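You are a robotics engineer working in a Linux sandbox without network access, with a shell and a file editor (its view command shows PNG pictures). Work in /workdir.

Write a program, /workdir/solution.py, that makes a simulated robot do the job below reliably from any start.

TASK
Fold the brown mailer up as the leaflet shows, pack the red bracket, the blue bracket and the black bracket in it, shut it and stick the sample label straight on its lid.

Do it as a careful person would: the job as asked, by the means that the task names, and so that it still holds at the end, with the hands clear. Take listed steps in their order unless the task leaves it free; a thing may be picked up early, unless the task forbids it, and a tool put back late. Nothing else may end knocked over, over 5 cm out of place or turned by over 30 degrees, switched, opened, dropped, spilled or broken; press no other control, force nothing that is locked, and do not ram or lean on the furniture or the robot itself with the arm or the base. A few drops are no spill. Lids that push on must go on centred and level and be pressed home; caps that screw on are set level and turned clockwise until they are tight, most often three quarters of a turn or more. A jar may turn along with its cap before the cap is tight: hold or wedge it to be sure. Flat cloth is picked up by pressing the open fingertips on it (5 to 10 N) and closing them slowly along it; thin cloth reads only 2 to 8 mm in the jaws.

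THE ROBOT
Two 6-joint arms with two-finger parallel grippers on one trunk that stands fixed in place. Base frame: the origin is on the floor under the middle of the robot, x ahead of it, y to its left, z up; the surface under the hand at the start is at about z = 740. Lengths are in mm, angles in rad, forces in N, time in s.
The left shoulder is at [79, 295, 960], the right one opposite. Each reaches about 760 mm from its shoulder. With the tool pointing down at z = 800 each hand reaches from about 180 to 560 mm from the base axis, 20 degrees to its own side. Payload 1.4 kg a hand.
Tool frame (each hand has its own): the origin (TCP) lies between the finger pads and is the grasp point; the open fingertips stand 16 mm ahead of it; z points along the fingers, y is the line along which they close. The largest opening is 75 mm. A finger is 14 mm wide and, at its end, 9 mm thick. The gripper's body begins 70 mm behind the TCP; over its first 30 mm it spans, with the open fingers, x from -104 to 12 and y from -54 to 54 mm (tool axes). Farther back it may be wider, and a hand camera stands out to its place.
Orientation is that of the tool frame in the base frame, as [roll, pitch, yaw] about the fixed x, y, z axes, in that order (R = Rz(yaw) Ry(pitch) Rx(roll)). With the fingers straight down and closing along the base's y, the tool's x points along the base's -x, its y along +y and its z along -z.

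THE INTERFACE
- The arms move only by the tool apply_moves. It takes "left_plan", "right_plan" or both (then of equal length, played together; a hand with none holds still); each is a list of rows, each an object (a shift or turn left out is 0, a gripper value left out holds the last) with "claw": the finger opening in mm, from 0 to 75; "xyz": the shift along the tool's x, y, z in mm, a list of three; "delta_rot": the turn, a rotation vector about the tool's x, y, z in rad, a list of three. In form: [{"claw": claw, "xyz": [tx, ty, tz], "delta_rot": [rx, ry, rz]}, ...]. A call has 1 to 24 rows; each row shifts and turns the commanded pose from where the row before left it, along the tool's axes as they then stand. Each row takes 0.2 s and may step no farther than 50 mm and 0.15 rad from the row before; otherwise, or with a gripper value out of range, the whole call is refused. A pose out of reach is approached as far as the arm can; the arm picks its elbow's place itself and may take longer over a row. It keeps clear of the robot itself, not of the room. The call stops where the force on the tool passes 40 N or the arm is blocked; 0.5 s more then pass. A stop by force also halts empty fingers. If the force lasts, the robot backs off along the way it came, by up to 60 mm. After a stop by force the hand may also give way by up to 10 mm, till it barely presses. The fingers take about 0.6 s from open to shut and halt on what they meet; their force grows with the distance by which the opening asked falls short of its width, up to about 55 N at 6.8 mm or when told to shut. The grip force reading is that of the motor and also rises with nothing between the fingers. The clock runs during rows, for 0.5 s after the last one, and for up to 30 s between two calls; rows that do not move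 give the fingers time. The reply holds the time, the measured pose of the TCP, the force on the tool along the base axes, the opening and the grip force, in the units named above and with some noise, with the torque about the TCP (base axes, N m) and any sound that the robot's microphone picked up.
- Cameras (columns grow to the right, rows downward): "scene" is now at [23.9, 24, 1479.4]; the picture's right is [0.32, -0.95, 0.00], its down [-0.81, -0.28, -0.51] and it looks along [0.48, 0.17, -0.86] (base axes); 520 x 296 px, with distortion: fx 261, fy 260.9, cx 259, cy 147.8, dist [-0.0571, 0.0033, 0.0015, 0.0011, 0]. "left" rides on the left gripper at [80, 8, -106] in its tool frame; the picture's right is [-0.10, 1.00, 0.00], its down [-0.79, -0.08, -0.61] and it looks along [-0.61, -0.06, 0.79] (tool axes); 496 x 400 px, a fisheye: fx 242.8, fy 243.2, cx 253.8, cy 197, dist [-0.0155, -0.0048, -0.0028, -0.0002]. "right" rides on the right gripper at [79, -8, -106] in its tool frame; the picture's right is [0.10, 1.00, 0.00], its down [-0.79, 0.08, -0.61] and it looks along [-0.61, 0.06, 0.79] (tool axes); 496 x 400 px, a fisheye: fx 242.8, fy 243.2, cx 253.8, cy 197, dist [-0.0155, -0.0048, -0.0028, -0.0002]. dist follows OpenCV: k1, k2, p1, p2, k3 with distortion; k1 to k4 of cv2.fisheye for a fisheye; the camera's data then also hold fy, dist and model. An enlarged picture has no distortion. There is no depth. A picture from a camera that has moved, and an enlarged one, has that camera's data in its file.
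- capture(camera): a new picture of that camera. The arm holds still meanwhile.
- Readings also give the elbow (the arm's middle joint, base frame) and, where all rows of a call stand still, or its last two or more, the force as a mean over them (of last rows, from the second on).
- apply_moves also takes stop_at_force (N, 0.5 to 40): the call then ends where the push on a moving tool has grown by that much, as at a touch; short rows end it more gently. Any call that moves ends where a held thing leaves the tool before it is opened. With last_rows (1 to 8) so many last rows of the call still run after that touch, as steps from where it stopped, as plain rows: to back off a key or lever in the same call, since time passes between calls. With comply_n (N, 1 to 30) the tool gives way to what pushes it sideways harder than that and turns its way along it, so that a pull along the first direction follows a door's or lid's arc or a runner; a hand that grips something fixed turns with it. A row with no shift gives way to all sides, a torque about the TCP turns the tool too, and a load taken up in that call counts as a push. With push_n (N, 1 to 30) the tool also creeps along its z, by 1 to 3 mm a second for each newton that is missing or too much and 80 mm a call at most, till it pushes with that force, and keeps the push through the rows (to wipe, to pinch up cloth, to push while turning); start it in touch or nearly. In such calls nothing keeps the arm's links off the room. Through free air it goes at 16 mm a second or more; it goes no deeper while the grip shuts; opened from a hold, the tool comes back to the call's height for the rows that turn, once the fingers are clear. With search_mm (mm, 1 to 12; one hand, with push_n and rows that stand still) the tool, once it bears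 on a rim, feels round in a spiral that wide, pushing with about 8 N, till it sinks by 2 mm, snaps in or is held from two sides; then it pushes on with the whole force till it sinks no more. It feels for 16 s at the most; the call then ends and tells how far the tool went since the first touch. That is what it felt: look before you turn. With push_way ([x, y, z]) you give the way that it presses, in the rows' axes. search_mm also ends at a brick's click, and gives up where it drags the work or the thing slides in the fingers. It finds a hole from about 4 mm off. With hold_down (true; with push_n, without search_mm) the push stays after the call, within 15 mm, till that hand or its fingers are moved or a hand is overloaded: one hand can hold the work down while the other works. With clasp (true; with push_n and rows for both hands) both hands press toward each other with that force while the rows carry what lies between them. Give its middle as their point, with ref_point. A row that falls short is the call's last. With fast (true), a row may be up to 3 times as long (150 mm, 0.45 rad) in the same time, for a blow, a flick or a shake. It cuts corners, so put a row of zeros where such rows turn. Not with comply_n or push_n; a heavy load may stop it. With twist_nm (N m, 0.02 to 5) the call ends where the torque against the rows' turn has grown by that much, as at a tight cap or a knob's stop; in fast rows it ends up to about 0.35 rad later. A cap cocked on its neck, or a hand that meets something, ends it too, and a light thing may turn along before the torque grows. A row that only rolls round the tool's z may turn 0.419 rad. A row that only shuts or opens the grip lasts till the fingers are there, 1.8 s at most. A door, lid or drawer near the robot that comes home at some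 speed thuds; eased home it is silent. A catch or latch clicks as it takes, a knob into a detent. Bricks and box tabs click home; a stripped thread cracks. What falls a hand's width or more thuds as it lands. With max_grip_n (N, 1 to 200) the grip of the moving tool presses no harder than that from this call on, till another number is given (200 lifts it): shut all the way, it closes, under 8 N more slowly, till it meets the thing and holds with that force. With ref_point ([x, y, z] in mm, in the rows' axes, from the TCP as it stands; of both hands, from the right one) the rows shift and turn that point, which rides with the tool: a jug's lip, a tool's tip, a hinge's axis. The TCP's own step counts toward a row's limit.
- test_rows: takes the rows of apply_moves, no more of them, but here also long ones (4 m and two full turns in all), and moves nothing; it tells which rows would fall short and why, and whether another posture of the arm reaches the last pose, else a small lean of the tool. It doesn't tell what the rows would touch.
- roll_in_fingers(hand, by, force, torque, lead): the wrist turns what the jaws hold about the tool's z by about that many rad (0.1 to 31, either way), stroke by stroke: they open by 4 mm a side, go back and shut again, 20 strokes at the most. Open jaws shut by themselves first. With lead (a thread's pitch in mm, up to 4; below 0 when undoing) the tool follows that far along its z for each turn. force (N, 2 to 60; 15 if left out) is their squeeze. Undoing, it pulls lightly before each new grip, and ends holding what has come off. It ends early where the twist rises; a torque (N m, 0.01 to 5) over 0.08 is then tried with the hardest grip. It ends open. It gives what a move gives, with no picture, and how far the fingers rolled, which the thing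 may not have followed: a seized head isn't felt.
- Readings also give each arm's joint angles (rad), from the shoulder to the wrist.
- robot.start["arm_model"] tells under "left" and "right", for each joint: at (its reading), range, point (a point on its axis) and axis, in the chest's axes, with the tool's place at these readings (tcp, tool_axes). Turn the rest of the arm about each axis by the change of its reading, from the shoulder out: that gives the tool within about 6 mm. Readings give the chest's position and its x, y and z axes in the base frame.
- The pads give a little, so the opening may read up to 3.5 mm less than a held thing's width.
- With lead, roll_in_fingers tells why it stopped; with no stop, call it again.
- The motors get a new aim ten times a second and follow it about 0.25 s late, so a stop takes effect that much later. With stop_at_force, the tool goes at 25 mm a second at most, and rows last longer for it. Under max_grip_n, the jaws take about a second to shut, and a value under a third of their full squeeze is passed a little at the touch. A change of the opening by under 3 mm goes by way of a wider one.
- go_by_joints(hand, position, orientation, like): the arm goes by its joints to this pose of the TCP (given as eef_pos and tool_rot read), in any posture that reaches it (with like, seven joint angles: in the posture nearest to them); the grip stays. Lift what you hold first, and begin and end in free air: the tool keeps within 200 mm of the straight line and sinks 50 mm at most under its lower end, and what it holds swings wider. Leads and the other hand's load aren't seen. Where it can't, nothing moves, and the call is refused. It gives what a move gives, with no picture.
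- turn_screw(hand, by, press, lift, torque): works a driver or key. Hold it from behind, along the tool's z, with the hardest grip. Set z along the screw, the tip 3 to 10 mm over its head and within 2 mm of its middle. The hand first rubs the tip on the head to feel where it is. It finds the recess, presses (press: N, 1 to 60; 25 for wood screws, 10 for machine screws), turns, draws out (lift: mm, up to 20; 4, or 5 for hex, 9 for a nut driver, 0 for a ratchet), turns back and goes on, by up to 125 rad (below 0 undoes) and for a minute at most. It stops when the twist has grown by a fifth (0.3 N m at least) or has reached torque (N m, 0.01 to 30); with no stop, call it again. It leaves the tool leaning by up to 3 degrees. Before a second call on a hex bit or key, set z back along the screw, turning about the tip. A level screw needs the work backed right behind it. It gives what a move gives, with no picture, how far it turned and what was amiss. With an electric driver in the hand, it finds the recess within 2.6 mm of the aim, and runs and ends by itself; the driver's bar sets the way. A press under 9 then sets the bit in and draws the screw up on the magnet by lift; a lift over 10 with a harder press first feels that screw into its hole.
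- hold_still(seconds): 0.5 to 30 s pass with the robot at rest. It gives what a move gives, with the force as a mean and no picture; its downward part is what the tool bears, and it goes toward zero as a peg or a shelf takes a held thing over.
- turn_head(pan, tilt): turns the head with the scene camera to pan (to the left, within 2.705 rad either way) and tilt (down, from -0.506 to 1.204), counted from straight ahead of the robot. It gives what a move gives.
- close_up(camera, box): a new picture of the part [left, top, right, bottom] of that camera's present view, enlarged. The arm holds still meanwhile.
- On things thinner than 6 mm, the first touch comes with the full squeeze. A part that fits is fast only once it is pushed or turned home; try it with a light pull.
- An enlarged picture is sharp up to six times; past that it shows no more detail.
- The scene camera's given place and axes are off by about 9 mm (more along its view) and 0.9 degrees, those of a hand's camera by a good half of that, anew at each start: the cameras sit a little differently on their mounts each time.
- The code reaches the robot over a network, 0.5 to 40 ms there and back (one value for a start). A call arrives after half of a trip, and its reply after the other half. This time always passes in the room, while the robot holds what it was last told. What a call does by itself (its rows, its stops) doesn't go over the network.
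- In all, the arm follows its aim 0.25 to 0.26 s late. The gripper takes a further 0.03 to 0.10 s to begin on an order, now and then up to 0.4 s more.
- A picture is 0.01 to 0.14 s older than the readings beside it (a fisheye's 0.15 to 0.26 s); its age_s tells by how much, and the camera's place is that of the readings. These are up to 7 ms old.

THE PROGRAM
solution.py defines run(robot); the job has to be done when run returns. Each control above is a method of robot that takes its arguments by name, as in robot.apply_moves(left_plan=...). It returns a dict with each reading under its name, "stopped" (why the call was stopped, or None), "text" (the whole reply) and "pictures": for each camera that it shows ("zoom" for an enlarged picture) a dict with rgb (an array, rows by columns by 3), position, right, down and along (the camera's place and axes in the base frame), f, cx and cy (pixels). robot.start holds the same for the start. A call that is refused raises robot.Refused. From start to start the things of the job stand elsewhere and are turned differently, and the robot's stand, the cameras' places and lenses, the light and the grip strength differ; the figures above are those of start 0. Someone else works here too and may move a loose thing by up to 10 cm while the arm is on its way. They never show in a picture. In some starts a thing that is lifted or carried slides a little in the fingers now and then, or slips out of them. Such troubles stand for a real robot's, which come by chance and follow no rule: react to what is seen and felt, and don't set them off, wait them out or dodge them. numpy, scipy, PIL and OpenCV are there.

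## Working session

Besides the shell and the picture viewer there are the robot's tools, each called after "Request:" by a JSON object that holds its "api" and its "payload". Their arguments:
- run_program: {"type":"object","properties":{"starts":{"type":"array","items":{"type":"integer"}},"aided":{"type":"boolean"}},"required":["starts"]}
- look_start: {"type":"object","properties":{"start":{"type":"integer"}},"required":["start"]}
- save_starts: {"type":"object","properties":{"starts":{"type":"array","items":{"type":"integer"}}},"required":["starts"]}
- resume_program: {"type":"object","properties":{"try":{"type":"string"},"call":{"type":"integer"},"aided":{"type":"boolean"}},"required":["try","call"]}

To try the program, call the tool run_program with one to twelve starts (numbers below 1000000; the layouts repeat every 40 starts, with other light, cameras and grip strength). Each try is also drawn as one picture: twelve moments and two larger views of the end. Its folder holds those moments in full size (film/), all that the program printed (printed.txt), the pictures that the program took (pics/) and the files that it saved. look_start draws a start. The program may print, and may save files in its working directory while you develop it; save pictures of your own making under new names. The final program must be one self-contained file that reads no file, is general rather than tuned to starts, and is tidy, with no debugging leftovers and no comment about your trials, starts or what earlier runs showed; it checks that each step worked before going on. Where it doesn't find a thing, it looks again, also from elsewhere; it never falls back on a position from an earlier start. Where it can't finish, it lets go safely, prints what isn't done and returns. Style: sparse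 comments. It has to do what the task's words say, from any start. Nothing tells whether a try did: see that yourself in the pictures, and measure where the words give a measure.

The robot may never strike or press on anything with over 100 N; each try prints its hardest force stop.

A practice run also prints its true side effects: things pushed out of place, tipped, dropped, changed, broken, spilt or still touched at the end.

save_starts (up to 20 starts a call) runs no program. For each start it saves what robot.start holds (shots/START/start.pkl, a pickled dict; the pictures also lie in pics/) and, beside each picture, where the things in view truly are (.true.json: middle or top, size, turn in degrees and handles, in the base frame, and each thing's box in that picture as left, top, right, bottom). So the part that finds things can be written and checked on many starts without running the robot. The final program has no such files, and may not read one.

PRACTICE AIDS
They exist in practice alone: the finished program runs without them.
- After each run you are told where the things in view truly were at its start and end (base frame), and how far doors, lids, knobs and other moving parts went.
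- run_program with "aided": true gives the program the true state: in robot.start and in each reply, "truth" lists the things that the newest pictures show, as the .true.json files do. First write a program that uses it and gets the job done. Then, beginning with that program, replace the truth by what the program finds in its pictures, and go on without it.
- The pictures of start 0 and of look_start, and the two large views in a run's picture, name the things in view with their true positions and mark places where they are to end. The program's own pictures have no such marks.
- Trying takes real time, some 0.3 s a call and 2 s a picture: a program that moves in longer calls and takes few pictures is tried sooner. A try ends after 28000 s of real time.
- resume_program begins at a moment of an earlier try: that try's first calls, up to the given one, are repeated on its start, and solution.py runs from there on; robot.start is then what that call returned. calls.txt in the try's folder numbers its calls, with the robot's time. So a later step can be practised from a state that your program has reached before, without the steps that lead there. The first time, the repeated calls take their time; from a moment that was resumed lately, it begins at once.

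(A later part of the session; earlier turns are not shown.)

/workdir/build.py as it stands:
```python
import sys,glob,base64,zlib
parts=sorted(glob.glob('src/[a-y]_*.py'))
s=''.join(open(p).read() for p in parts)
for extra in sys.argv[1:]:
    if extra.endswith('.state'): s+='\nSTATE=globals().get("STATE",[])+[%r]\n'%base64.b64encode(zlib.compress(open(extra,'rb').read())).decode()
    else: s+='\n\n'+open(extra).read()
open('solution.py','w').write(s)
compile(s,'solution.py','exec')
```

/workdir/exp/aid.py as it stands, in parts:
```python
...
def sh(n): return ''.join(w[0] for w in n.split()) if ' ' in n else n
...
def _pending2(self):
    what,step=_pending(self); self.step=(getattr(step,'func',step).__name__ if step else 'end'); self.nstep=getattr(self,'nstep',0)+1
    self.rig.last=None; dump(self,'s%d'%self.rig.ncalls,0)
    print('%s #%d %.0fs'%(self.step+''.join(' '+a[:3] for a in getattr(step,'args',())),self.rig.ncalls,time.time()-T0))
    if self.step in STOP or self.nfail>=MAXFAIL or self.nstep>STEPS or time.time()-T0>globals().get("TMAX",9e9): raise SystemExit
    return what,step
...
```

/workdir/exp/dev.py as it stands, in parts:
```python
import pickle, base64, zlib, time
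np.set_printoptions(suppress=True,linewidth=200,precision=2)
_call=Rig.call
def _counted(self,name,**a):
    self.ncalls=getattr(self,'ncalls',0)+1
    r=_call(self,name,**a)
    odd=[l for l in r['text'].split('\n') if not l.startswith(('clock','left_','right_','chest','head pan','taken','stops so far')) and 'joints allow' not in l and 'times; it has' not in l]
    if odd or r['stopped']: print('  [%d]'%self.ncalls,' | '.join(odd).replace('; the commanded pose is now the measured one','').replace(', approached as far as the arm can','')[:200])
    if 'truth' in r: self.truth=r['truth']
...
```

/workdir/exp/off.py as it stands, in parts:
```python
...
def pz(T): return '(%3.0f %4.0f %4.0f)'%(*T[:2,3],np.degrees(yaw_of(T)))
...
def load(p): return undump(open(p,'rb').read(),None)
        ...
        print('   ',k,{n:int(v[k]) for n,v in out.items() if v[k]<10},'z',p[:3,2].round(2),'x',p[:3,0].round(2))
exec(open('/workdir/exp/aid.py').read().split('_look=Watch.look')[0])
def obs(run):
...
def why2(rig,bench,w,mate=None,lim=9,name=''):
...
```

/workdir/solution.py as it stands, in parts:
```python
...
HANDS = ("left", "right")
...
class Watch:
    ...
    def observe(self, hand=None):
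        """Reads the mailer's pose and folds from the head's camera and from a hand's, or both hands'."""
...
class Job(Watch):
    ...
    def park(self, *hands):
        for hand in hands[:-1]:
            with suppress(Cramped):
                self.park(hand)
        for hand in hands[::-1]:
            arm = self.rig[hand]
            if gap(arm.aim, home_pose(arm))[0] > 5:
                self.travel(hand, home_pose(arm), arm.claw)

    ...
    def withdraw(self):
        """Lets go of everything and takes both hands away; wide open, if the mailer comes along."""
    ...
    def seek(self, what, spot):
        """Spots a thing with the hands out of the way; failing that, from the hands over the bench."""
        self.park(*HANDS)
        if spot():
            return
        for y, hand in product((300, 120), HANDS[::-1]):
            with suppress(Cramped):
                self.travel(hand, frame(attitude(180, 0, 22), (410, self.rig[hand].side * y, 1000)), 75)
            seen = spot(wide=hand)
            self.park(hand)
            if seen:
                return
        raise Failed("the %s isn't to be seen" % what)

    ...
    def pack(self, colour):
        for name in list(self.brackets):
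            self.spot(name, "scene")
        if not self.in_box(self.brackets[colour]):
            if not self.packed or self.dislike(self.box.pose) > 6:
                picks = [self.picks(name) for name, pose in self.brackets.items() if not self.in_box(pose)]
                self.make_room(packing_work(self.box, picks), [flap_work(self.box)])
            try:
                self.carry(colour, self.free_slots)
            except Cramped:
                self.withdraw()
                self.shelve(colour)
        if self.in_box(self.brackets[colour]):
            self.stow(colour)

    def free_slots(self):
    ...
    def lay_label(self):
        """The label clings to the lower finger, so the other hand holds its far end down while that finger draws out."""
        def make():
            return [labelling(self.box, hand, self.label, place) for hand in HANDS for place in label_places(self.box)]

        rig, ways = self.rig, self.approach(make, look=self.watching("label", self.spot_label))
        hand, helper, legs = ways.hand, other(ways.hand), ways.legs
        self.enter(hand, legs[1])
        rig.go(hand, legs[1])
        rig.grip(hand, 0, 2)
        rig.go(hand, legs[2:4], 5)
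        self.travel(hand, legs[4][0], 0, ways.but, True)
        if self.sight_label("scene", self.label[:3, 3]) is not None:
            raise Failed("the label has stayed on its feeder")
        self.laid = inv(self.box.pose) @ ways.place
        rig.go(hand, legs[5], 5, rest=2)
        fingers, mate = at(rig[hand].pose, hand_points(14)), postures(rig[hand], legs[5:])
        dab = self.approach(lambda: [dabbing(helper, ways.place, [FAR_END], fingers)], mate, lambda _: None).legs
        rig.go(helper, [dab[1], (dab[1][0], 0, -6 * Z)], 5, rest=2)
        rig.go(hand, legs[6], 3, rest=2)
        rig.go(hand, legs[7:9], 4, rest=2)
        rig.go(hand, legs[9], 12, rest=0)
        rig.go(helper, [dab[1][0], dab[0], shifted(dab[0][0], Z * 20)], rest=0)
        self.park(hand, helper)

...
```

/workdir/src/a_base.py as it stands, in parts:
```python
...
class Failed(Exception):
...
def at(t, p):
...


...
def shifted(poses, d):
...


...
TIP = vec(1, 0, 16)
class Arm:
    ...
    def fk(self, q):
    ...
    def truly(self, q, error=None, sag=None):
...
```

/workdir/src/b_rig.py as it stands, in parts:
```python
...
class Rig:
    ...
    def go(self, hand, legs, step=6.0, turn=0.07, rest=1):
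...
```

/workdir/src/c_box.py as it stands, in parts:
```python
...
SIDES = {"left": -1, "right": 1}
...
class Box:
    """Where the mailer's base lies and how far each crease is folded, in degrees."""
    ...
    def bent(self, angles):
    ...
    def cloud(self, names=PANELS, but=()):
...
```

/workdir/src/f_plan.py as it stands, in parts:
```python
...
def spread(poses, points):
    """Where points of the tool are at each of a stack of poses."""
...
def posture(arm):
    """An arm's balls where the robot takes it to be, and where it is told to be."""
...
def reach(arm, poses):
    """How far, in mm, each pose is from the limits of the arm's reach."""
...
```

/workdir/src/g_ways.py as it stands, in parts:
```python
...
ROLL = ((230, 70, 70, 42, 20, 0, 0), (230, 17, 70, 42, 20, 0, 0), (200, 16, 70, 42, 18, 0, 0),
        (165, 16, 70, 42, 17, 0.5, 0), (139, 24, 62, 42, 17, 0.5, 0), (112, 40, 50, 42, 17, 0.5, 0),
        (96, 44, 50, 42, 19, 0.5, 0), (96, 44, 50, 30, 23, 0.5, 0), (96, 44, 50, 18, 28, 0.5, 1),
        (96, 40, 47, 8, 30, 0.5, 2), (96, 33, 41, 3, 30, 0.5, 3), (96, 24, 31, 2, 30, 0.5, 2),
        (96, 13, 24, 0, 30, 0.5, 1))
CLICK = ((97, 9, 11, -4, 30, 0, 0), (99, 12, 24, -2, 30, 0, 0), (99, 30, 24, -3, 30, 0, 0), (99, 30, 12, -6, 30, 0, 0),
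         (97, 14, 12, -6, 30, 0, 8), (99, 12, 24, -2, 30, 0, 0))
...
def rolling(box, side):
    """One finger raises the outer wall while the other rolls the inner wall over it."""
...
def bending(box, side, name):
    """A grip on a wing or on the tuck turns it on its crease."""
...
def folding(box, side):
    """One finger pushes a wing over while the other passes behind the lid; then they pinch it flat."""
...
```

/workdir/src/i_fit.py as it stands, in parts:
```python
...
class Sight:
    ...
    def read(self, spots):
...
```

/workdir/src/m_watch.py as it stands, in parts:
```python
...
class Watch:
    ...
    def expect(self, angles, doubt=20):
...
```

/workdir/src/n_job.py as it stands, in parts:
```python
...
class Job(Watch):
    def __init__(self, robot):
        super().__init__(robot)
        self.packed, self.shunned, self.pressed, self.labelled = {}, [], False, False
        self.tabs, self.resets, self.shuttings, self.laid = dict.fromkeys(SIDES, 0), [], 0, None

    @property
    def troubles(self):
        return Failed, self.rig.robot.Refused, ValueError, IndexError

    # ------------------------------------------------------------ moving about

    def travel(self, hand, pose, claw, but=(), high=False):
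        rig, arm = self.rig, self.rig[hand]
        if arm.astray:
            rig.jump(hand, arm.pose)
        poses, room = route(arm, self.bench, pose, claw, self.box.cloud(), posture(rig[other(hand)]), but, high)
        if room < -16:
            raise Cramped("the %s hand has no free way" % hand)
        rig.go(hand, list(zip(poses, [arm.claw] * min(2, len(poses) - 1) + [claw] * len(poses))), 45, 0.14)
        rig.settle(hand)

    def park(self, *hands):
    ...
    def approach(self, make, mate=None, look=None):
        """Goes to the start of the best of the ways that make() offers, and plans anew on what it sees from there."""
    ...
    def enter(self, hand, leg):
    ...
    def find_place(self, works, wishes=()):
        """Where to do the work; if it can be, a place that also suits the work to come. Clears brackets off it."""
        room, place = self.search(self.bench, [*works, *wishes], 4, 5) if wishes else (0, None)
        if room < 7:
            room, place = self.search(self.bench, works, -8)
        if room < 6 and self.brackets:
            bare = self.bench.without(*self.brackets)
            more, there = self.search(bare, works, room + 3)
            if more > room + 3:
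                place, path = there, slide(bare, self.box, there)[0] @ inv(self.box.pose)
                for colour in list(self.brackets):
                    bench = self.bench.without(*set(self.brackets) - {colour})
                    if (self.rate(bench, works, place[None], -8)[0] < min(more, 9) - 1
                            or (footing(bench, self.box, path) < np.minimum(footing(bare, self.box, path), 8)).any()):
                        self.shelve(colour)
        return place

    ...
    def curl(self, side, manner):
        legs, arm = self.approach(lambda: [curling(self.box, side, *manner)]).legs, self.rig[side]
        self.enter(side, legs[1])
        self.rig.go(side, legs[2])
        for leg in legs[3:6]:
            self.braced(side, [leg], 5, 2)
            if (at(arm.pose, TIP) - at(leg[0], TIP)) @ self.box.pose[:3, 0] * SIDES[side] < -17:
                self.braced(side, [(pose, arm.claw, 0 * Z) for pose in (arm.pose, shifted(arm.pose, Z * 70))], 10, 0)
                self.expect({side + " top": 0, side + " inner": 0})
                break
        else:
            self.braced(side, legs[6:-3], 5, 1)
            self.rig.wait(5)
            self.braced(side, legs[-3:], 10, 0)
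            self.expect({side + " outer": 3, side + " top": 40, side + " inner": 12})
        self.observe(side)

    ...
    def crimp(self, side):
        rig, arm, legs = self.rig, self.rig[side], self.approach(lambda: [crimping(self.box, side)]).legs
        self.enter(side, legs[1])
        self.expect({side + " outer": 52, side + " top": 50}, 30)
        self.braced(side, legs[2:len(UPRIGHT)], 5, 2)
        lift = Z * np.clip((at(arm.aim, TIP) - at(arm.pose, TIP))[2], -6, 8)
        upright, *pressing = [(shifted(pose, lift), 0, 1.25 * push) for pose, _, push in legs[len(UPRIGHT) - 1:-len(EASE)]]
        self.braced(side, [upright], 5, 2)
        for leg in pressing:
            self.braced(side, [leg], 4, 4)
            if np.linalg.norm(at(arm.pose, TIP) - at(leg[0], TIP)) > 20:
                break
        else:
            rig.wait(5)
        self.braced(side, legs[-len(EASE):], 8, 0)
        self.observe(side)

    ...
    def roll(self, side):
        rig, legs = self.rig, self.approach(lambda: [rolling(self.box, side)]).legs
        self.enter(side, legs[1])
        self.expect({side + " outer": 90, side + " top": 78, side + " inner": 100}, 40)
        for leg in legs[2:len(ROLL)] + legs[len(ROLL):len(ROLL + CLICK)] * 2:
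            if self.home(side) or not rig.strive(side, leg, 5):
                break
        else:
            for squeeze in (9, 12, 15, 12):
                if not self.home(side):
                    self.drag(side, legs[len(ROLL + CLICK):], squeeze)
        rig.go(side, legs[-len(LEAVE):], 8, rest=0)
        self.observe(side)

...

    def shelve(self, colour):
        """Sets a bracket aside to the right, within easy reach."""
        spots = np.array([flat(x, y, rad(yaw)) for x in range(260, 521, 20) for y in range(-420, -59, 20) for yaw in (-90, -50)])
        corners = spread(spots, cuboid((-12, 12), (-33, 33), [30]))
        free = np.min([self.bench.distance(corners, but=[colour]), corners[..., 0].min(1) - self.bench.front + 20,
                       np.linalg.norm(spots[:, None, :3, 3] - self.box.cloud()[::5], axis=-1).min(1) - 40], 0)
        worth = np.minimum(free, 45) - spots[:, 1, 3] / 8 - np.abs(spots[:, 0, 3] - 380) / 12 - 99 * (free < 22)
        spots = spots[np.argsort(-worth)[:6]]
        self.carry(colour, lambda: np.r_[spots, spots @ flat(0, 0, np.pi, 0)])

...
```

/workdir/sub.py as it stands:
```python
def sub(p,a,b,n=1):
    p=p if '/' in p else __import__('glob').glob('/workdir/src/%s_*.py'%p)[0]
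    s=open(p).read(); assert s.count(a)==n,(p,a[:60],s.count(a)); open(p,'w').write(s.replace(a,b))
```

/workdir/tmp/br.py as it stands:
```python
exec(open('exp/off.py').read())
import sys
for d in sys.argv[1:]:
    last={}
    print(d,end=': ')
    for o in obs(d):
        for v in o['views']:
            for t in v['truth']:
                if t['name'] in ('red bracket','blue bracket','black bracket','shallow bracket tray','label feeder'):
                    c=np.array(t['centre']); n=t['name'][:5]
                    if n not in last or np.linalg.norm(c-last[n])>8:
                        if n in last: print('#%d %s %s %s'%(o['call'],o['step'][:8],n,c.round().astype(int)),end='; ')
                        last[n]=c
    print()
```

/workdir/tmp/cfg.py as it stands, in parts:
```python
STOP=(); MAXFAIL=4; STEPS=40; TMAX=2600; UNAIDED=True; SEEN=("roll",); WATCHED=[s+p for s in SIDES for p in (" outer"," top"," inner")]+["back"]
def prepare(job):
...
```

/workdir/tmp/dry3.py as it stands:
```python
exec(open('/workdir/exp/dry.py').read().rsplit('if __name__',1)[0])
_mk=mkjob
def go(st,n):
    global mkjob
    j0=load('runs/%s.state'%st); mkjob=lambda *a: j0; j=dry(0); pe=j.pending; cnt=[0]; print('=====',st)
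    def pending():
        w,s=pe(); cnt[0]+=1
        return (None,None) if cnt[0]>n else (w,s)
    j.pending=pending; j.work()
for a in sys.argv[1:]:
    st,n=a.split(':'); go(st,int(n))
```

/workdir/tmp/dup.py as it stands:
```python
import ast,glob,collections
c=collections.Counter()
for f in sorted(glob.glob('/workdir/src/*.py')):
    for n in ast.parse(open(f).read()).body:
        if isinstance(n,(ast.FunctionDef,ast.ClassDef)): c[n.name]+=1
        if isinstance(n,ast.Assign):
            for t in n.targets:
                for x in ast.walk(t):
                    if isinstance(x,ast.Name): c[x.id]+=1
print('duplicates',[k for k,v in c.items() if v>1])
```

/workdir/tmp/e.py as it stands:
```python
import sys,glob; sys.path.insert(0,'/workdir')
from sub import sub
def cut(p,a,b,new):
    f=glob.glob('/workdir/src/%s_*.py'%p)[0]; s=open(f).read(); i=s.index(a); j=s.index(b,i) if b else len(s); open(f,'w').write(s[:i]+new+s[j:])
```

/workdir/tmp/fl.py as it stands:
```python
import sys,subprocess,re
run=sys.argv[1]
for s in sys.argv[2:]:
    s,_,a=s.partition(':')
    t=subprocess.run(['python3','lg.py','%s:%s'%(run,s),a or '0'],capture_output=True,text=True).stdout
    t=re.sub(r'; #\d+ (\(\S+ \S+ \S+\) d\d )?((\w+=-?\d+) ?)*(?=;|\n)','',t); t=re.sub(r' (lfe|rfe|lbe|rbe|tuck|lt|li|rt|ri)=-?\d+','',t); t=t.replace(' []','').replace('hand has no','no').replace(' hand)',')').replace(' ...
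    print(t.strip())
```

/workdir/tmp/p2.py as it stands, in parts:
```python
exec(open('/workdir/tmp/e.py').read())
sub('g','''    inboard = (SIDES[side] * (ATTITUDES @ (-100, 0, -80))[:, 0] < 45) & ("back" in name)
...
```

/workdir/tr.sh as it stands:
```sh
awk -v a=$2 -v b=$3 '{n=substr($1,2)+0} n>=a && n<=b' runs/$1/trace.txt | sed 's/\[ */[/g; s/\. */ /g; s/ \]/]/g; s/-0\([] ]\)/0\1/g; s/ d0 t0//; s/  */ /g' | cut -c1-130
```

```bash
cd /workdir && cat > tmp/p3.py <<'EOF'
exec(open('/workdir/tmp/e.py').read())
sub('a','''    @property
    def pose(self):
        return self.truly(self.q)
''','''    @property
    def pose(self):
        return self.truly(self.q)

    @property
    def behind(self):
        """What the fingertips lack of being where they should."""
        return at(self.aim, TIP) - at(self.pose, TIP)
''')
sub('n','''        lift = Z * np.clip((at(arm.aim, TIP) - at(arm.pose, TIP))[2], -6, 8)
''','''        lift = Z * np.clip(arm.behind[2], -6, 8)
''')
sub('n','''            if np.linalg.norm(at(arm.pose, TIP) - at(leg[0], TIP)) > 20:
''','''            if np.linalg.norm(arm.behind) > 20:
''')
sub('n','''            if (at(arm.pose, TIP) - at(leg[0], TIP)) @ self.box.pose[:3, 0] * SIDES[side] < -17:
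''','''            if arm.behind @ self.box.pose[:3, 0] * SIDES[side] > 17:
''')
sub('n','''        rig, legs = self.rig, self.approach(lambda: [rolling(self.box, side)]).legs
        self.enter(side, legs[1])
        self.expect({side + " outer": 90, side + " top": 78, side + " inner": 100}, 40)
        for leg in legs[2:len(ROLL)] + legs[len(ROLL):len(ROLL + CLICK)] * 2:
''','''        """The upper finger has to meet the flap above its crease, so a hand that sags is led higher."""
        rig, arm, legs = self.rig, self.rig[side], self.approach(lambda: [rolling(self.box, side)]).legs
        self.enter(side, legs[1])
        rig.go(side, legs[2:5], 5)
        lift = Z * np.clip(1.4 * (arm.behind[2] - 1), 0, 12)
        legs[5:9] = [(shifted(pose, lift), *more) for pose, *more in legs[5:9]]
        rig.go(side, legs[5], 5)
        if np.linalg.norm(arm.behind) > 28:
            rig.go(side, legs[4::-1], 8, rest=0)
            raise Failed("the %s wall doesn't bend at its top" % side)
        self.expect({side + " outer": 90, side + " top": 78, side + " inner": 100}, 40)
        for leg in legs[6:len(ROLL)] + legs[len(ROLL):len(ROLL + CLICK)] * 2:
''')
EOF
python3 tmp/p3.py; sed -n '/^pack red/,/^pack bla/p' runs/136_start34/log.txt | cut -c1-200; bash tr.sh 136_start34 815 850;  sed -n '/^pack red/,/^pack bla/p' runs/136_start31/log.txt | cut -c1-200; bash tr.sh 136_start31 926 950; python3 tmp/br.py 136_start34 | tail -8;  python3 tmp/br.py 136_start31 | tail -8
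```

```text
pack red #798 2172s
   place (400 -20 -100) 25 ['-99'] 7s
   no red bracket in right
   no red bracket in scene
   red bracket in scene off [7. 0.] -1.0
   no red bracket in right
   no red bracket in scene
   carry right room 0
   #836 (398 62 -95) d85 tilt4 front=91 lid=-3
   ERR#836  4views
   #846   front=86 lid=-1
pack bla #850 2270s
#827 m r [381 -22 12] err [0 -1 -2] [0 0 0] w62 0/62 g0 F2 
#828 m r [381 -22 12] err [0 -1 -2] [0 0 0] w62 0/62 g0 F0 
#829 g r [381 -22 13] err [0 -1 -1] [0 0 0] w13 1/0 g51 F1 
#830 m r [381 -22 86] err [0 -1 2] [0 0 0] w13 1/0 g51 F1 
#838 m r [-43 5 27] err [-1 -1 1] [0 0 0] w12 4/0 g51 F0 d0 t4
#839 m r [-41 5 16] err [1 -1 -2] [0 0 0] w12 4/0 g51 F1 d0 t4
#840 g r [-42 5 16] err [0 -1 -2] [0 0 0] w24 6/24 g0 F2 d0 t4
#841 m r [-42 -22 87] err [0 3 1] [0 0 0] w24 6/24 g0 F4 d0 t4
pack red #926 2395s
While trying to pack the red bracket: the fingers missed the red bracket
   withdraw #935
   ERR#949  9views
   ERR#962  9views
pack red #967 2501s
   red bracket in right off [-1. -5.] 5.0
pack bla #994 2537s
#933 m l [282 -158 26] err [-1 2 1] [0 0 0] w38 1/38 g0 F2 
#934 m l [284 -160 26] err [1 1 2] [0 0 0] w38 1/38 g0 F4 
#935 g l [291 -158 34] err [8 3 10] [0 -1 0] w0 0/0 g44 F1 
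136_start34: #487 tuck_ear red b [ 299 -397  758]; #507 tuck_ear blue  [ 356 -123  758]; #524 tuck_ear black [ 334 -189  758]; #540 tuck_ear blue  [ 323 -219  758]; #540 tuck_ear black [ 320 -243  758]; #603 tuck_ear blue  [ 333 -178  758]; #603 tuck_ear black [ 306 -344  758]; #836 pack red b [417   8 839]; #846 pack red b [419  96 761]; #862 pack black [403  56 813]; #872 pack black [406  57 761]; #888 pack blue  [403  14 827]; #898 pack blue  [404  15 761]; #917 fold_fla red b [443 -15 761]; #917 fold_fla blue  [423 -95 761]; #917 fold_fla black [428 -52 761]; #977 fold_fla red b [447 -23 761]; #977 fold_fla blue  [ 427 -103  761]; #977 fold_fla black [432 -60 761]; #996 fold_fla blue  [ 445 -108  761]; #996 fold_fla black [442 -65 761]; #1003 fold_fla red b [428 169 761]; #1003 fold_fla blue  [438  87 761]; #1003 fold_fla black [427 128 761]; 
136_start31: #912 pack blue  [439  76 828]; #922 pack blue  [440  75 761]; #949 pack red b [ 347 -294  758]; #980 pack red b [437  32 813]; #990 pack red b [438  29 761]; #1005 pack black [449 -10 824]; #1015 pack black [448 -13 761]; #1033 fold_fla red b [421 -43 761]; #1033 fold_fla blue  [439   0 761]; #1033 fold_fla black [416 -85 761]; 
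```

```bash
cd /workdir && cat > tmp/f1.py <<'EOF'
exec(open('exp/off.py').read())
j=load('runs/136_start31/s1019.state'); O=[o for o in obs('136_start31') if o['kind']=='box' and 1060<o['call']<1085]
o=O[-1]; print(o['call'],pz(o['true'][0]),{sh(k):round(v) for k,v in o['true'][1].items()} if 0 else {k:round(v) for k,v in o['prior'][1].items() if k in('back','lid','tuck','left wing','right wing')},o['views'][0].keys())
j.box=Box(o['true'][0],o['true'][1]); A=o['views'][0].get('arms') or o.get('arms')
print({n:b[0][:2,3].round() for n,b in j.bench.blocks.items()})
why2(j.rig,j.bench,bending(j.box,'left','left wing'),None,name='alone')
if A:
    arm=j.rig['right']; arm.q=A['right'][1]; arm.command=arm.fk(arm.q)
    why2(j.rig,j.bench,bending(j.box,'left','left wing'),posture(arm),name='mate')
    why2(j.rig,j.bench,folding(j.box.bent({'left wing':35}),'left'),posture(arm),name='fold')
EOF
python3 tmp/f1.py; sed -n '/^fold_flaps/,$p' runs/136_start31/log.txt | cut -c1-150
```

```text
1080 (421 -48 -100) {'back': 87, 'lid': -2, 'tuck': 53, 'left wing': 1, 'right wing': 173} dict_keys(['png', 'pic', 'cam', 'camera', 'tone', 'robot', 'truth'])
{'left wall': array([500., 994.]), 'back wall': array([1195.,    0.]), 'leaflet 1': array([1108.,  128.]), 'tray': array([ 422., -479.]), 'fixtures': array([  422., -1044.]), 'feeder': array([ 479., -265.]), 'label': array([ 437., -271.])}
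   alone left room 3 way 5 {'reach': (3, 0)}
fold_flaps #1019 2569s
   place (420 -45 -100) 7 [] 3s
   #1022   front=86
   #1053   rw=32
   #1057   back=88 lid=-4
   #1068   rw=173
   #1080   tuck=53 lw=-0 rw=170
   in bend
While trying to fold the wings and the tuck: the left hand has no room
   withdraw #1082
   #1093   lid=-1 rw=104
fold_flaps #1098 2729s
```

```bash
cd /workdir && cat > tmp/p4.py <<'EOF'
exec(open('/workdir/tmp/e.py').read())
sub('n','''                        self.shelve(colour)
        return place''','''                        self.shelve(colour, path)
        return place''')
sub('n','''    def shelve(self, colour):
        """Sets a bracket aside to the right, within easy reach."""
''','''    def shelve(self, colour, path=np.eye(4)[None]):
        """Sets a bracket aside to the right, within easy reach and off the path along which the mailer is to shift."""
        swept = np.concatenate(spread(path, self.box.cloud()[::5]))
''')
sub('n','''np.linalg.norm(spots[:, None, :3, 3] - self.box.cloud()[::5], axis=-1).min(1) - 40], 0)''','''np.linalg.norm(spots[:, None, :3, 3] - swept, axis=-1).min(1) - 40], 0)''')
EOF
python3 tmp/p4.py; sed -i 's/TMAX=2600/TMAX=3150/' tmp/cfg.py; python3 - <<'EOF'
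s=open('/workdir/exp/aid.py').read()
s=s.replace("print('%s #%d %.0fs'%(self.step+''.join(' '+a[:3] for a in getattr(step,'args',())),self.rig.ncalls,time.time()-T0))","print('%s #%d %.0fs c%.0f'%(self.step+''.join(' '+a[:3] for a in getattr(step,'args',())),self.rig.ncalls,time.time()-T0,time.process_time()))")
open('/workdir/exp/aid.py','w').write(s)
EOF
grep -n '"%.0fs\|s\$\|\\d+)s' lg.py tmp/fl.py | head; python3 tmp/dup.py; export OMP_NUM_THREADS=1; (timeout 100 python3 tmp/dry3.py 134_start59/$(grep -m1 "^tuck_ears rig" runs/134_start59/log.txt | sed 's/.*#\([0-9]*\).*/s\1/'):3 2>&1 | tail -30 | cut -c1-160)
```

```text
duplicates []
===== 134_start59/s556
tuck the right ears in (401 205 -95)
   place (420 230 -120) 13 ['-15', '-99'] 12s
   make_room/haul left room 16 0s
   tuck_ears/pin left room 21 0s
   tuck_ears/tuck_ear right room 4 1s
   tuck_ears/tuck_ear right room 2 2s
   tuck_ear/tuck_ear right room 3 1s
raise the right flap (420 230 -120)
   place (460 205 -110) 15 ['-99'] 15s
   make_room/haul left room 28 0s
   raise_flap/pin left room 9 2s
   raise_flap/curl right room 14 1s
   raise_flap/lift right room 10 1s
roll the right wall over (460 205 -110)
   place (420 180 -100) 4 [] 15s
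   make_room/haul left room 28 0s
   close_side/pin left room 5 0s
   close_side/roll right room 4 1s
pack the red bracket (420 180 -100)
```

```bash
cd /workdir && cat > tmp/p5.py <<'EOF'
exec(open('/workdir/tmp/e.py').read())
sub('n','''        rig.go(hand, legs[9], 12, rest=0)
        rig.go(helper, [dab''','''        with suppress(Cramped):
            rig.go(hand, legs[9], 12, rest=0)
        rig.go(helper, [dab''')
sub('n','''                self.park(*HANDS)
            except self.troubles as trouble:''','''                self.park(*HANDS)
                self.observe()
            except self.troubles as trouble:''')
sub('n','''                self.withdraw()
            self.observe()


def run''','''                self.withdraw()
                self.observe()


def run''')
EOF
python3 tmp/p5.py; cat lg.py | head -30; python3 build.py exp/dev.py tmp/cfg.py exp/aid.py && python3 -c "import ast;ast.parse(open('solution.py').read())" && cp -r src keep/src_137
```

```text
import sys,re
run=sys.argv[1]; a=int(sys.argv[2]) if len(sys.argv)>2 else 0; b=int(sys.argv[3]) if len(sys.argv)>3 else 99999
out='';n=0;last=None;rep=0
for l in open('runs/%s/log.txt'%(run if '_' in run else run.replace(':','_start'))):
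    m=re.search(r'[#\[](\d+)',l); n=int(m[1]) if m and ('#' in l or l.strip().startswith('[')) else n
    if not a<=n<=b or 'held thing left' in l or l.startswith('gauge'): continue
    top=not l.startswith(' '); l=re.sub(r' +',' ',l.strip())
    for x,y in (('While trying to','WTT'),(r'stopped in row \d+ ',''),('the force on the tool passed its limit at 40 N.*','40N'),('; the commanded pose.*',''),(r'hand out of reach: row [\d, ]+\(row \d+: ',''),('the arm would meet the other arm','meet'),(r' \(1 is at the shoulder\)',''),(r'; short by ([\d.]+) mm.*',r' \1'),('leant on something, up to','leant'),('the ','')): l=re.sub(x,y,l)
    if l.startswith('['):
        key=re.sub(r'[\d.]+','',l)
        if key==last and 'click' not in l: rep+=1; continue
        last=key
    if l.startswith('ERR'):
        key=re.sub(r'[\d.]+','',l)
        if key==globals().get('le'): continue
        le=key
    if l.startswith('#') and not re.search('=|tilt',l) and int(re.search(r' d(\d+)',l)[1])<10: continue
    if rep: out+='(x%d)'%(rep+1); rep=0
    out+=('\n' if top else '; ')+l[:130]
print('==',run,out)
```

Request:
{"api": "run_program", "payload": {"starts": [80,81,86,89,91,100,102,106,107,110,117,118], "aided": true}}

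```text
start 80: the program ran to its end; ended at 2285 s after 1283 calls; force stops 1, the hardest at 41 N; side effects: none; picture: runs/137_start80/film.png
truly, at the start (base frame, mm): brown mailer middle [455.0, 314.0, 741.0], turned -106.0 degrees; red bracket middle [673.0, -123.0, 758.0], turned -148.0 degrees; brown mailer inside top [459.0, 313.0, 743.0], turned -106.0 degrees; blue bracket middle [384.0, 12.0, 758.0], turned -72.0 degrees; black bracket middle [460.0, -182.0, 758.0], turned 123.0 degrees; sample label middle [463.0, -66.0, 815.0], turned -83.0 degrees; brown mailer right front ear middle [342.0, 228.0, 741.0], turned to -0.0 degrees (shut 90.0, open 0.0); pallet bracket middle [420.0, -381.0, 762.0], turned -87.0 degrees; brown mailer right outer wall middle [421.0, 197.0, 741.0], turned to -0.0 degrees (shut 90.0, open 0.0); brown mailer front wall middle [373.0, 338.0, 741.0], turned to 0.0 degrees (shut 90.0, open 0.0); brown mailer right wall top middle [411.0, 166.0, 741.0], turned to 0.0 degrees (shut 90.0, open 0.0); brown mailer right inner wall middle [402.0, 135.0, 741.0], turned to 0.0 degrees (shut 90.0, open 0.0); pallet bracket middle [420.0, -327.0, 762.0], turned -90.0 degrees; brown mailer right back ear middle [503.0, 180.0, 741.0], turned to 0.0 degrees (shut 90.0, open 0.0); pallet bracket middle [520.0, -381.0, 762.0], turned -89.0 degrees; shallow bracket tray middle [470.0, -327.0, 747.0], turned -90.0 degrees
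truly, at the end (base frame, mm): brown mailer middle [406.0, 101.0, 742.0], turned -80.0 degrees; red bracket middle [430.0, 66.0, 761.0], turned 104.0 degrees; brown mailer inside top [410.0, 101.0, 743.0], turned -80.0 degrees; blue bracket middle [391.0, 138.0, 761.0], turned -84.0 degrees; black bracket middle [407.0, 101.0, 761.0], turned 100.0 degrees; sample label middle [419.0, -26.0, 740.0], turned 7.0 degrees; brown mailer left lid wing middle [436.0, 185.0, 857.0], turned to 103.5 degrees (shut 90.0, open 0.0); brown mailer tuck flap middle [456.0, 110.0, 926.0], turned to 52.6 degrees (shut 90.0, open 0.0); brown mailer left wall top middle [390.0, 190.0, 800.0], turned to 82.9 degrees (shut 90.0, open 0.0); pallet bracket middle [415.0, -305.0, 762.0], turned -66.0 degrees; pallet bracket middle [420.0, -350.0, 762.0], turned -88.0 degrees; brown mailer left outer wall middle [389.0, 193.0, 771.0], turned to 89.5 degrees (shut 90.0, open 0.0); pallet bracket middle [425.0, -405.0, 762.0], turned -81.0 degrees; brown mailer left inner wall middle [391.0, 186.0, 772.0], turned to 96.3 degrees (shut 90.0, open 0.0); brown mailer lid middle [470.0, 112.0, 854.0], turned to -1.1 degrees (shut 90.0, open 0.0); shallow bracket tray middle [472.0, -349.0, 747.0], turned -84.0 degrees
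truly, parts that move: brown mailer right front ear turns from 90 (shut) to 0 (open) degrees: -0 at the start, -140 to -0 on the way, -82.8 at the end; brown mailer right outer wall turns from 90 (shut) to 0 (open) degrees: -0 at the start, -0 to 92.1 on the way, 89.5 at the end; brown mailer front wall turns from 90 (shut) to 0 (open) degrees: 0 at the start, 0 to 144.2 on the way, 88.1 at the end; brown mailer right wall top turns from 90 (shut) to 0 (open) degrees: 0 at the start, -0.1 to 99.9 on the way, 81.6 at the end; brown mailer right inner wall turns from 90 (shut) to 0 (open) degrees: 0 at the start, -12.2 to 110.2 on the way, 97.6 at the end; brown mailer right back ear turns from 90 (shut) to 0 (open) degrees: 0 at the start, -31.8 to 143.6 on the way, 89.5 at the end; brown mailer left front ear turns from 90 (shut) to 0 (open) degrees: -0 at the start, -21.7 to 144.9 on the way, 89.5 at the end; brown mailer back wall turns from 90 (shut) to 0 (open) degrees: -0 at the start, -0.4 to 146.5 on the way, 86.2 at the end

start 81: the program ran to its end; ended at 1830 s after 972 calls; force stops 0; side effects: none; picture: runs/137_start81/film.png
truly, at the start (base frame, mm): brown mailer middle [345.0, 305.0, 741.0], turned -87.0 degrees; red bracket middle [275.0, -84.0, 758.0], turned -68.0 degrees; brown mailer inside top [349.0, 305.0, 743.0], turned -87.0 degrees; blue bracket middle [436.0, -114.0, 758.0], turned 73.0 degrees; black bracket middle [452.0, 89.0, 758.0], turned -61.0 degrees; sample label middle [534.0, 54.0, 815.0], turned -100.0 degrees; pallet bracket middle [320.0, -331.0, 762.0], turned -87.0 degrees; pallet bracket middle [320.0, -277.0, 762.0], turned -90.0 degrees; pallet bracket middle [420.0, -331.0, 762.0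], turned -89.0 degrees; brown mailer front wall middle [260.0, 302.0, 741.0], turned to 0.0 degrees (shut 90.0, open 0.0); shallow bracket tray middle [370.0, -277.0, 747.0], turned -90.0 degrees; brown mailer right front ear middle [266.0, 187.0, 741.0], turned to -0.0 degrees (shut 90.0, open 0.0); pallet bracket middle [420.0, -277.0, 762.0], turned -92.0 degrees; pallet bracket middle [320.0, -223.0, 762.0], turned -93.0 degrees; brown mailer right outer wall middle [351.0, 183.0, 741.0], turned to -0.0 degrees (shut 90.0, open 0.0); twin nest middle [475.0, -449.0, 757.0], turned -86.0 degrees
truly, at the end (base frame, mm): brown mailer middle [402.0, 45.0, 741.0], turned -70.0 degrees; sample label middle [402.0, 34.0, 799.0], turned -70.0 degrees; pallet bracket middle [320.0, -331.0, 762.0], turned -87.0 degrees; pallet bracket middle [320.0, -277.0, 762.0], turned -90.0 degrees; pallet bracket middle [320.0, -223.0, 762.0], turned -93.0 degrees; pallet bracket middle [420.0, -331.0, 762.0], turned -89.0 degrees; shallow bracket tray middle [370.0, -277.0, 747.0], turned -90.0 degrees; brown mailer left wall top middle [372.0, 130.0, 800.0], turned to 85.8 degrees (shut 90.0, open 0.0); pallet bracket middle [420.0, -277.0, 762.0], turned -92.0 degrees; pallet bracket middle [420.0, -223.0, 762.0], turned -88.0 degrees; brown mailer left outer wall middle [370.0, 133.0, 771.0], turned to 89.5 degrees (shut 90.0, open 0.0); brown mailer left front ear middle [339.0, 118.0, 771.0], turned to 89.4 degrees (shut 90.0, open 0.0); brown mailer left inner wall middle [373.0, 126.0, 772.0], turned to 93.5 degrees (shut 90.0, open 0.0); brown mailer left lid wing middle [376.0, 118.0, 776.0], turned to 103.1 degrees (shut 90.0, open 0.0); twin nest middle [475.0, -449.0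, 757.0], turned -86.0 degrees; brown mailer lid middle [403.0, 45.0, 797.0], turned to 91.1 degrees (shut 90.0, open 0.0)
truly, parts that move: brown mailer front wall turns from 90 (shut) to 0 (open) degrees: 0 at the start, 0 to 144.3 on the way, 84.5 at the end; brown mailer right front ear turns from 90 (shut) to 0 (open) degrees: -0 at the start, -17.3 to 128.1 on the way, 89.5 at the end; brown mailer right outer wall turns from 90 (shut) to 0 (open) degrees: -0 at the start, -0 to 90.4 on the way, 89.6 at the end; brown mailer left front ear turns from 90 (shut) to 0 (open) degrees: -0 at the start, -17.3 to 138.6 on the way, 89.4 at the end; brown mailer left outer wall turns from 90 (shut) to 0 (open) degrees: -0 at the start, -0 to 90.5 on the way, 89.5 at the end; brown mailer back wall turns from 90 (shut) to 0 (open) degrees: -0 at the start, -0.4 to 146.2 on the way, 91.3 at the end; brown mailer left back ear turns from 90 (shut) to 0 (open) degrees: 0 at the start, -23.4 to 145 on the way, 89.5 at the end; brown mailer left wall top turns from 90 (shut) to 0 (open) degrees: 0 at the start, -0.1 to 107.7 on the way, 85.8 at the end

start 86: the program ran to its end; ended at 1760 s after 949 calls; force stops 0; side effects: none; picture: runs/137_start86/film.png
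truly, at the start (base frame, mm): brown mailer middle [451.0, 53.0, 741.0], turned -86.0 degrees; red bracket middle [473.0, -246.0, 758.0], turned -1.0 degrees; brown mailer inside top [455.0, 53.0, 743.0], turned -86.0 degrees; blue bracket middle [364.0, -201.0, 758.0], turned 106.0 degrees; black bracket middle [401.0, -269.0, 758.0], turned -48.0 degrees; sample label middle [614.0, -165.0, 815.0], turned -74.0 degrees; brown mailer front wall middle [367.0, 46.0, 741.0], turned to 0.0 degrees (shut 90.0, open 0.0); brown mailer right front ear middle [376.0, -68.0, 741.0], turned to -0.0 degrees (shut 90.0, open 0.0); brown mailer right inner wall middle [466.0, -134.0, 741.0], turned to 0.0 degrees (shut 90.0, open 0.0); brown mailer left front ear middle [359.0, 161.0, 741.0], turned to -0.0 degrees (shut 90.0, open 0.0); brown mailer right wall top middle [463.0, -102.0, 741.0], turned to 0.0 degrees (shut 90.0, open 0.0); pallet bracket middle [420.0, -373.0, 762.0], turned -93.0 degrees; brown mailer right outer wall middle [461.0, -70.0, 741.0], turned to -0.0 degrees (shut 90.0, open 0.0); brown mailer left outer wall middle [442.0, 175.0, 741.0], turned to -0.0 degrees (shut 90.0, open 0.0); pallet bracket middle [420.0, -427.0, 762.0], turned -90.0 degrees; pallet bracket middle [520.0, -373.0, 762.0], turned -88.0 degrees
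truly, at the end (base frame, mm): brown mailer middle [397.0, 6.0, 741.0], turned -123.0 degrees; sample label middle [386.0, -13.0, 799.0], turned -123.0 degrees; pallet bracket middle [420.0, -373.0, 762.0], turned -93.0 degrees; pallet bracket middle [420.0, -427.0, 762.0], turned -90.0 degrees; pallet bracket middle [420.0, -481.0, 762.0], turned -87.0 degrees; shallow bracket tray middle [470.0, -427.0, 747.0], turned -90.0 degrees; pallet bracket middle [520.0, -373.0, 762.0], turned -88.0 degrees; brown mailer right wall top middle [349.0, -70.0, 800.0], turned to 79.1 degrees (shut 90.0, open 0.0); pallet bracket middle [520.0, -427.0, 762.0], turned -92.0 degrees; brown mailer left front ear middle [416.0, 101.0, 772.0], turned to 89.4 degrees (shut 90.0, open 0.0); brown mailer left wall top middle [446.0, 82.0, 800.0], turned to 82.7 degrees (shut 90.0, open 0.0); brown mailer right outer wall middle [347.0, -73.0, 771.0], turned to 89.6 degrees (shut 90.0, open 0.0); pallet bracket middle [520.0, -481.0, 762.0], turned -89.0 degrees; brown mailer right inner wall middle [351.0, -67.0, 772.0], turned to 100.1 degrees (shut 90.0, open 0.0); brown mailer right lid wing middle [361.0, -62.0, 776.0], turned to 103.2 degrees (shut 90.0, open 0.0); brown mailer right front ear middle [319.0, -51.0, 772.0], turned to 89.4 degrees (shut 90.0, open 0.0)
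truly, parts that move: brown mailer front wall turns from 90 (shut) to 0 (open) degrees: 0 at the start, 0 to 146.9 on the way, 83.5 at the end; brown mailer right front ear turns from 90 (shut) to 0 (open) degrees: -0 at the start, -27.9 to 124.8 on the way, 89.4 at the end; brown mailer right inner wall turns from 90 (shut) to 0 (open) degrees: 0 at the start, -10.4 to 110.5 on the way, 100.1 at the end; brown mailer left front ear turns from 90 (shut) to 0 (open) degrees: -0 at the start, -27.9 to 141.5 on the way, 89.4 at the end; brown mailer right wall top turns from 90 (shut) to 0 (open) degrees: 0 at the start, -0.4 to 88 on the way, 79.1 at the end; brown mailer right outer wall turns from 90 (shut) to 0 (open) degrees: -0 at the start, -0 to 90.5 on the way, 89.6 at the end; brown mailer left outer wall turns from 90 (shut) to 0 (open) degrees: -0 at the start, -0 to 90.5 on the way, 89.5 at the end; brown mailer right back ear turns from 90 (shut) to 0 (open) degrees: 0 at the start, -30.1 to 146.1 on the way, 89.5 at the end

start 89: the program ran to its end; ended at 1748 s after 972 calls; force stops 0; side effects: sample blue on the floor; sample blue was dropped, not set down; picture: runs/137_start89/film.png
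truly, at the start (base frame, mm): brown mailer middle [477.0, 277.0, 741.0], turned -74.0 degrees; red bracket middle [448.0, -10.0, 758.0], turned -116.0 degrees; brown mailer inside top [481.0, 278.0, 743.0], turned -74.0 degrees; blue bracket middle [401.0, -157.0, 758.0], turned -39.0 degrees; black bracket middle [646.0, -160.0, 758.0], turned 95.0 degrees; sample label middle [625.0, -52.0, 815.0], turned -94.0 degrees; brown mailer front wall middle [395.0, 254.0, 741.0], turned to 0.0 degrees (shut 90.0, open 0.0); brown mailer right front ear middle [427.0, 144.0, 741.0], turned to -0.0 degrees (shut 90.0, open 0.0); brown mailer right outer wall middle [510.0, 159.0, 741.0], turned to -0.0 degrees (shut 90.0, open 0.0); brown mailer left front ear middle [365.0, 365.0, 741.0], turned to -0.0 degrees (shut 90.0, open 0.0); pallet bracket middle [470.0, -381.0, 762.0], turned -87.0 degrees; brown mailer right wall top middle [518.0, 128.0, 741.0], turned to 0.0 degrees (shut 90.0, open 0.0); pallet bracket middle [470.0, -327.0, 762.0], turned -90.0 degrees; brown mailer right inner wall middle [527.0, 97.0, 741.0], turned to 0.0 degrees (shut 90.0, open 0.0); brown mailer left outer wall middle [444.0, 395.0, 741.0], turned to -0.0 degrees (shut 90.0, open 0.0); pallet bracket middle [470.0, -273.0, 762.0], turned -93.0 degrees
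truly, at the end (base frame, mm): brown mailer middle [422.0, 15.0, 741.0], turned -88.0 degrees; red bracket middle [510.0, -163.0, 758.0], turned -89.0 degrees; brown mailer inside top [426.0, 16.0, 743.0], turned -88.0 degrees; blue bracket middle [90.0, -481.0, 18.0], turned -158.0 degrees; black bracket middle [646.0, -160.0, 758.0], turned 95.0 degrees; sample label middle [625.0, -52.0, 815.0], turned -94.0 degrees; pallet bracket middle [470.0, -327.0, 762.0], turned -90.0 degrees; pallet bracket middle [470.0, -381.0, 762.0], turned -87.0 degrees; pallet bracket middle [470.0, -273.0, 762.0], turned -93.0 degrees; brown mailer left lid wing middle [484.0, 121.0, 855.0], turned to 0.8 degrees (shut 90.0, open 0.0); brown mailer right lid wing middle [494.0, -85.0, 855.0], turned to -9.1 degrees (shut 90.0, open 0.0); shallow bracket tray middle [520.0, -327.0, 747.0], turned -90.0 degrees; brown mailer left wall top middle [419.0, 106.0, 800.0], turned to 84.2 degrees (shut 90.0, open 0.0); brown mailer right wall top middle [425.0, -75.0, 800.0], turned to 83.2 degrees (shut 90.0, open 0.0); brown mailer left front ear middle [385.0, 104.0, 771.0], turned to 89.5 degrees (shut 90.0, open 0.0); brown mailer right front ear middle [391.0, -76.0, 771.0], turned to 89.5 degrees (shut 90.0, open 0.0)
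truly, parts that move: brown mailer front wall turns from 90 (shut) to 0 (open) degrees: 0 at the start, 0 to 147 on the way, 85.5 at the end; brown mailer right front ear turns from 90 (shut) to 0 (open) degrees: -0 at the start, -27.9 to 138.6 on the way, 89.5 at the end; brown mailer right outer wall turns from 90 (shut) to 0 (open) degrees: -0 at the start, -0.2 to 90.7 on the way, 89.5 at the end; brown mailer left front ear turns from 90 (shut) to 0 (open) degrees: -0 at the start, -27.9 to 140.5 on the way, 89.5 at the end; brown mailer right wall top turns from 90 (shut) to 0 (open) degrees: 0 at the start, -0.4 to 96.1 on the way, 83.2 at the end; brown mailer right inner wall turns from 90 (shut) to 0 (open) degrees: 0 at the start, -6 to 102.7 on the way, 96.1 at the end; brown mailer left outer wall turns from 90 (shut) to 0 (open) degrees: -0 at the start, -0 to 90.6 on the way, 89.5 at the end; brown mailer left wall top turns from 90 (shut) to 0 (open) degrees: 0 at the start, 0 to 98.1 on the way, 84.2 at the end

start 91: the program ran to its end; ended at 2331 s after 1316 calls; force stops 1, the hardest at 40 N; side effects: none; picture: runs/137_start91/film.png
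truly, at the start (base frame, mm): brown mailer middle [323.0, 171.0, 741.0], turned -112.0 degrees; red bracket middle [396.0, -100.0, 758.0], turned -151.0 degrees; brown mailer inside top [327.0, 169.0, 743.0], turned -112.0 degrees; blue bracket middle [406.0, -191.0, 758.0], turned 70.0 degrees; black bracket middle [306.0, -162.0, 758.0], turned 86.0 degrees; sample label middle [509.0, -153.0, 815.0], turned -70.0 degrees; brown mailer back wall middle [403.0, 138.0, 741.0], turned to -0.0 degrees (shut 90.0, open 0.0); brown mailer left back ear middle [445.0, 245.0, 741.0], turned to 0.0 degrees (shut 90.0, open 0.0); brown mailer left outer wall middle [370.0, 284.0, 741.0], turned to -0.0 degrees (shut 90.0, open 0.0); brown mailer front wall middle [245.0, 203.0, 741.0], turned to 0.0 degrees (shut 90.0, open 0.0); brown mailer lid middle [480.0, 106.0, 741.0], turned to -0.0 degrees (shut 90.0, open 0.0); brown mailer right back ear middle [357.0, 33.0, 741.0], turned to 0.0 degrees (shut 90.0, open 0.0); brown mailer right outer wall middle [277.0, 58.0, 741.0], turned to -0.0 degrees (shut 90.0, open 0.0); brown mailer left wall top middle [383.0, 314.0, 741.0], turned to 0.0 degrees (shut 90.0, open 0.0); brown mailer left front ear middle [290.0, 309.0, 741.0], turned to -0.0 degrees (shut 90.0, open 0.0); brown mailer left lid wing middle [520.0, 201.0, 741.0], turned to 0.0 degrees (shut 90.0, open 0.0)
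truly, at the end (base frame, mm): brown mailer middle [463.0, 169.0, 741.0], turned -100.0 degrees; red bracket middle [379.0, -283.0, 758.0], turned 90.0 degrees; brown mailer inside top [467.0, 168.0, 743.0], turned -100.0 degrees; blue bracket middle [406.0, -191.0, 758.0], turned 70.0 degrees; black bracket middle [306.0, -162.0, 758.0], turned 86.0 degrees; sample label middle [509.0, -152.0, 815.0], turned -70.0 degrees; pallet bracket middle [320.0, -373.0, 762.0], turned -93.0 degrees; pallet bracket middle [320.0, -427.0, 762.0], turned -90.0 degrees; pallet bracket middle [420.0, -373.0, 762.0], turned -88.0 degrees; brown mailer left wall top middle [479.0, 258.0, 800.0], turned to 83.5 degrees (shut 90.0, open 0.0); brown mailer tuck flap middle [535.0, 156.0, 934.0], turned to -0.0 degrees (shut 90.0, open 0.0); shallow bracket tray middle [370.0, -427.0, 747.0], turned -90.0 degrees; brown mailer left lid wing middle [546.0, 259.0, 855.0], turned to 0.5 degrees (shut 90.0, open 0.0); pallet bracket middle [420.0, -427.0, 762.0], turned -92.0 degrees; pallet bracket middle [320.0, -481.0, 762.0], turned -87.0 degrees; brown mailer left front ear middle [445.0, 264.0, 772.0], turned to 89.4 degrees (shut 90.0, open 0.0)
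truly, parts that move: brown mailer back wall turns from 90 (shut) to 0 (open) degrees: -0 at the start, -1 to 146.5 on the way, 85.2 at the end; brown mailer left back ear turns from 90 (shut) to 0 (open) degrees: 0 at the start, -24.4 to 142.3 on the way, 89.4 at the end; brown mailer left outer wall turns from 90 (shut) to 0 (open) degrees: -0 at the start, -0.2 to 90.4 on the way, 89.5 at the end; brown mailer front wall turns from 90 (shut) to 0 (open) degrees: 0 at the start, 0 to 143.9 on the way, 83.9 at the end; brown mailer lid turns from 90 (shut) to 0 (open) degrees: -0 at the start, -2.6 to 1.5 on the way, -0.1 at the end; brown mailer right back ear turns from 90 (shut) to 0 (open) degrees: 0 at the start, -30.9 to 136.1 on the way, 85.2 at the end; brown mailer right outer wall turns from 90 (shut) to 0 (open) degrees: -0 at the start, -0 to 90.4 on the way, 62.8 at the end; brown mailer left wall top turns from 90 (shut) to 0 (open) degrees: 0 at the start, 0 to 103.5 on the way, 83.5 at the end

start 100: the program ran to its end; ended at 1859 s after 1056 calls; force stops 0; side effects: none; picture: runs/137_start100/film.png
truly, at the start (base frame, mm): brown mailer middle [326.0, 261.0, 741.0], turned -81.0 degrees; red bracket middle [484.0, 105.0, 758.0], turned 168.0 degrees; brown mailer inside top [330.0, 261.0, 743.0], turned -81.0 degrees; blue bracket middle [257.0, -154.0, 758.0], turned -65.0 degrees; black bracket middle [351.0, -36.0, 758.0], turned 24.0 degrees; sample label middle [480.0, -89.0, 815.0], turned -117.0 degrees; brown mailer right inner wall middle [356.0, 76.0, 741.0], turned to 0.0 degrees (shut 90.0, open 0.0); brown mailer front wall middle [242.0, 247.0, 741.0], turned to 0.0 degrees (shut 90.0, open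 0.0); brown mailer right wall top middle [351.0, 108.0, 741.0], turned to 0.0 degrees (shut 90.0, open 0.0); brown mailer right front ear middle [261.0, 134.0, 741.0], turned to -0.0 degrees (shut 90.0, open 0.0); brown mailer back wall middle [411.0, 274.0, 741.0], turned to -0.0 degrees (shut 90.0, open 0.0); brown mailer right outer wall middle [346.0, 140.0, 741.0], turned to -0.0 degrees (shut 90.0, open 0.0); brown mailer left outer wall middle [307.0, 382.0, 741.0], turned to -0.0 degrees (shut 90.0, open 0.0); brown mailer right back ear middle [427.0, 161.0, 741.0], turned to 0.0 degrees (shut 90.0, open 0.0); pallet bracket middle [320.0, -273.0, 762.0], turned -93.0 degrees; brown mailer left front ear middle [225.0, 361.0, 741.0], turned to -0.0 degrees (shut 90.0, open 0.0)
truly, at the end (base frame, mm): brown mailer middle [360.0, 51.0, 741.0], turned -91.0 degrees; red bracket middle [354.0, -184.0, 758.0], turned 91.0 degrees; brown mailer inside top [364.0, 51.0, 743.0], turned -91.0 degrees; blue bracket middle [239.0, -139.0, 758.0], turned -73.0 degrees; black bracket middle [353.0, -120.0, 758.0], turned 89.0 degrees; sample label middle [480.0, -89.0, 815.0], turned -117.0 degrees; brown mailer left lid wing middle [427.0, 153.0, 855.0], turned to 1.0 degrees (shut 90.0, open 0.0); pallet bracket middle [320.0, -327.0, 762.0], turned -90.0 degrees; pallet bracket middle [320.0, -381.0, 762.0], turned -87.0 degrees; pallet bracket middle [320.0, -273.0, 762.0], turned -93.0 degrees; shallow bracket tray middle [370.0, -327.0, 747.0], turned -90.0 degrees; brown mailer left wall top middle [361.0, 141.0, 800.0], turned to 81.5 degrees (shut 90.0, open 0.0); pallet bracket middle [420.0, -327.0, 762.0], turned -92.0 degrees; pallet bracket middle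 [420.0, -381.0, 762.0], turned -89.0 degrees; pallet bracket middle [420.0, -273.0, 762.0], turned -88.0 degrees; brown mailer tuck flap middle [433.0, 50.0, 934.0], turned to -0.0 degrees (shut 90.0, open 0.0)
truly, parts that move: brown mailer right inner wall turns from 90 (shut) to 0 (open) degrees: 0 at the start, -8.9 to 110.2 on the way, 99.9 at the end; brown mailer front wall turns from 90 (shut) to 0 (open) degrees: 0 at the start, 0 to 143.1 on the way, 84 at the end; brown mailer right wall top turns from 90 (shut) to 0 (open) degrees: 0 at the start, 0 to 89.8 on the way, 79.3 at the end; brown mailer right front ear turns from 90 (shut) to 0 (open) degrees: -0 at the start, -13.9 to 125.5 on the way, 89.5 at the end; brown mailer back wall turns from 90 (shut) to 0 (open) degrees: -0 at the start, -0.7 to 147.1 on the way, 84.9 at the end; brown mailer right outer wall turns from 90 (shut) to 0 (open) degrees: -0 at the start, -0.2 to 90.5 on the way, 89.6 at the end; brown mailer left outer wall turns from 90 (shut) to 0 (open) degrees: -0 at the start, -0 to 90.6 on the way, 89.5 at the end; brown mailer right back ear turns from 90 (shut) to 0 (open) degrees: 0 at the start, -30.7 to 132.9 on the way, 89.5 at the end

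start 102: the program ran to its end; ended at 2125 s after 1246 calls; force stops 0; side effects: none; picture: runs/137_start102/film.png
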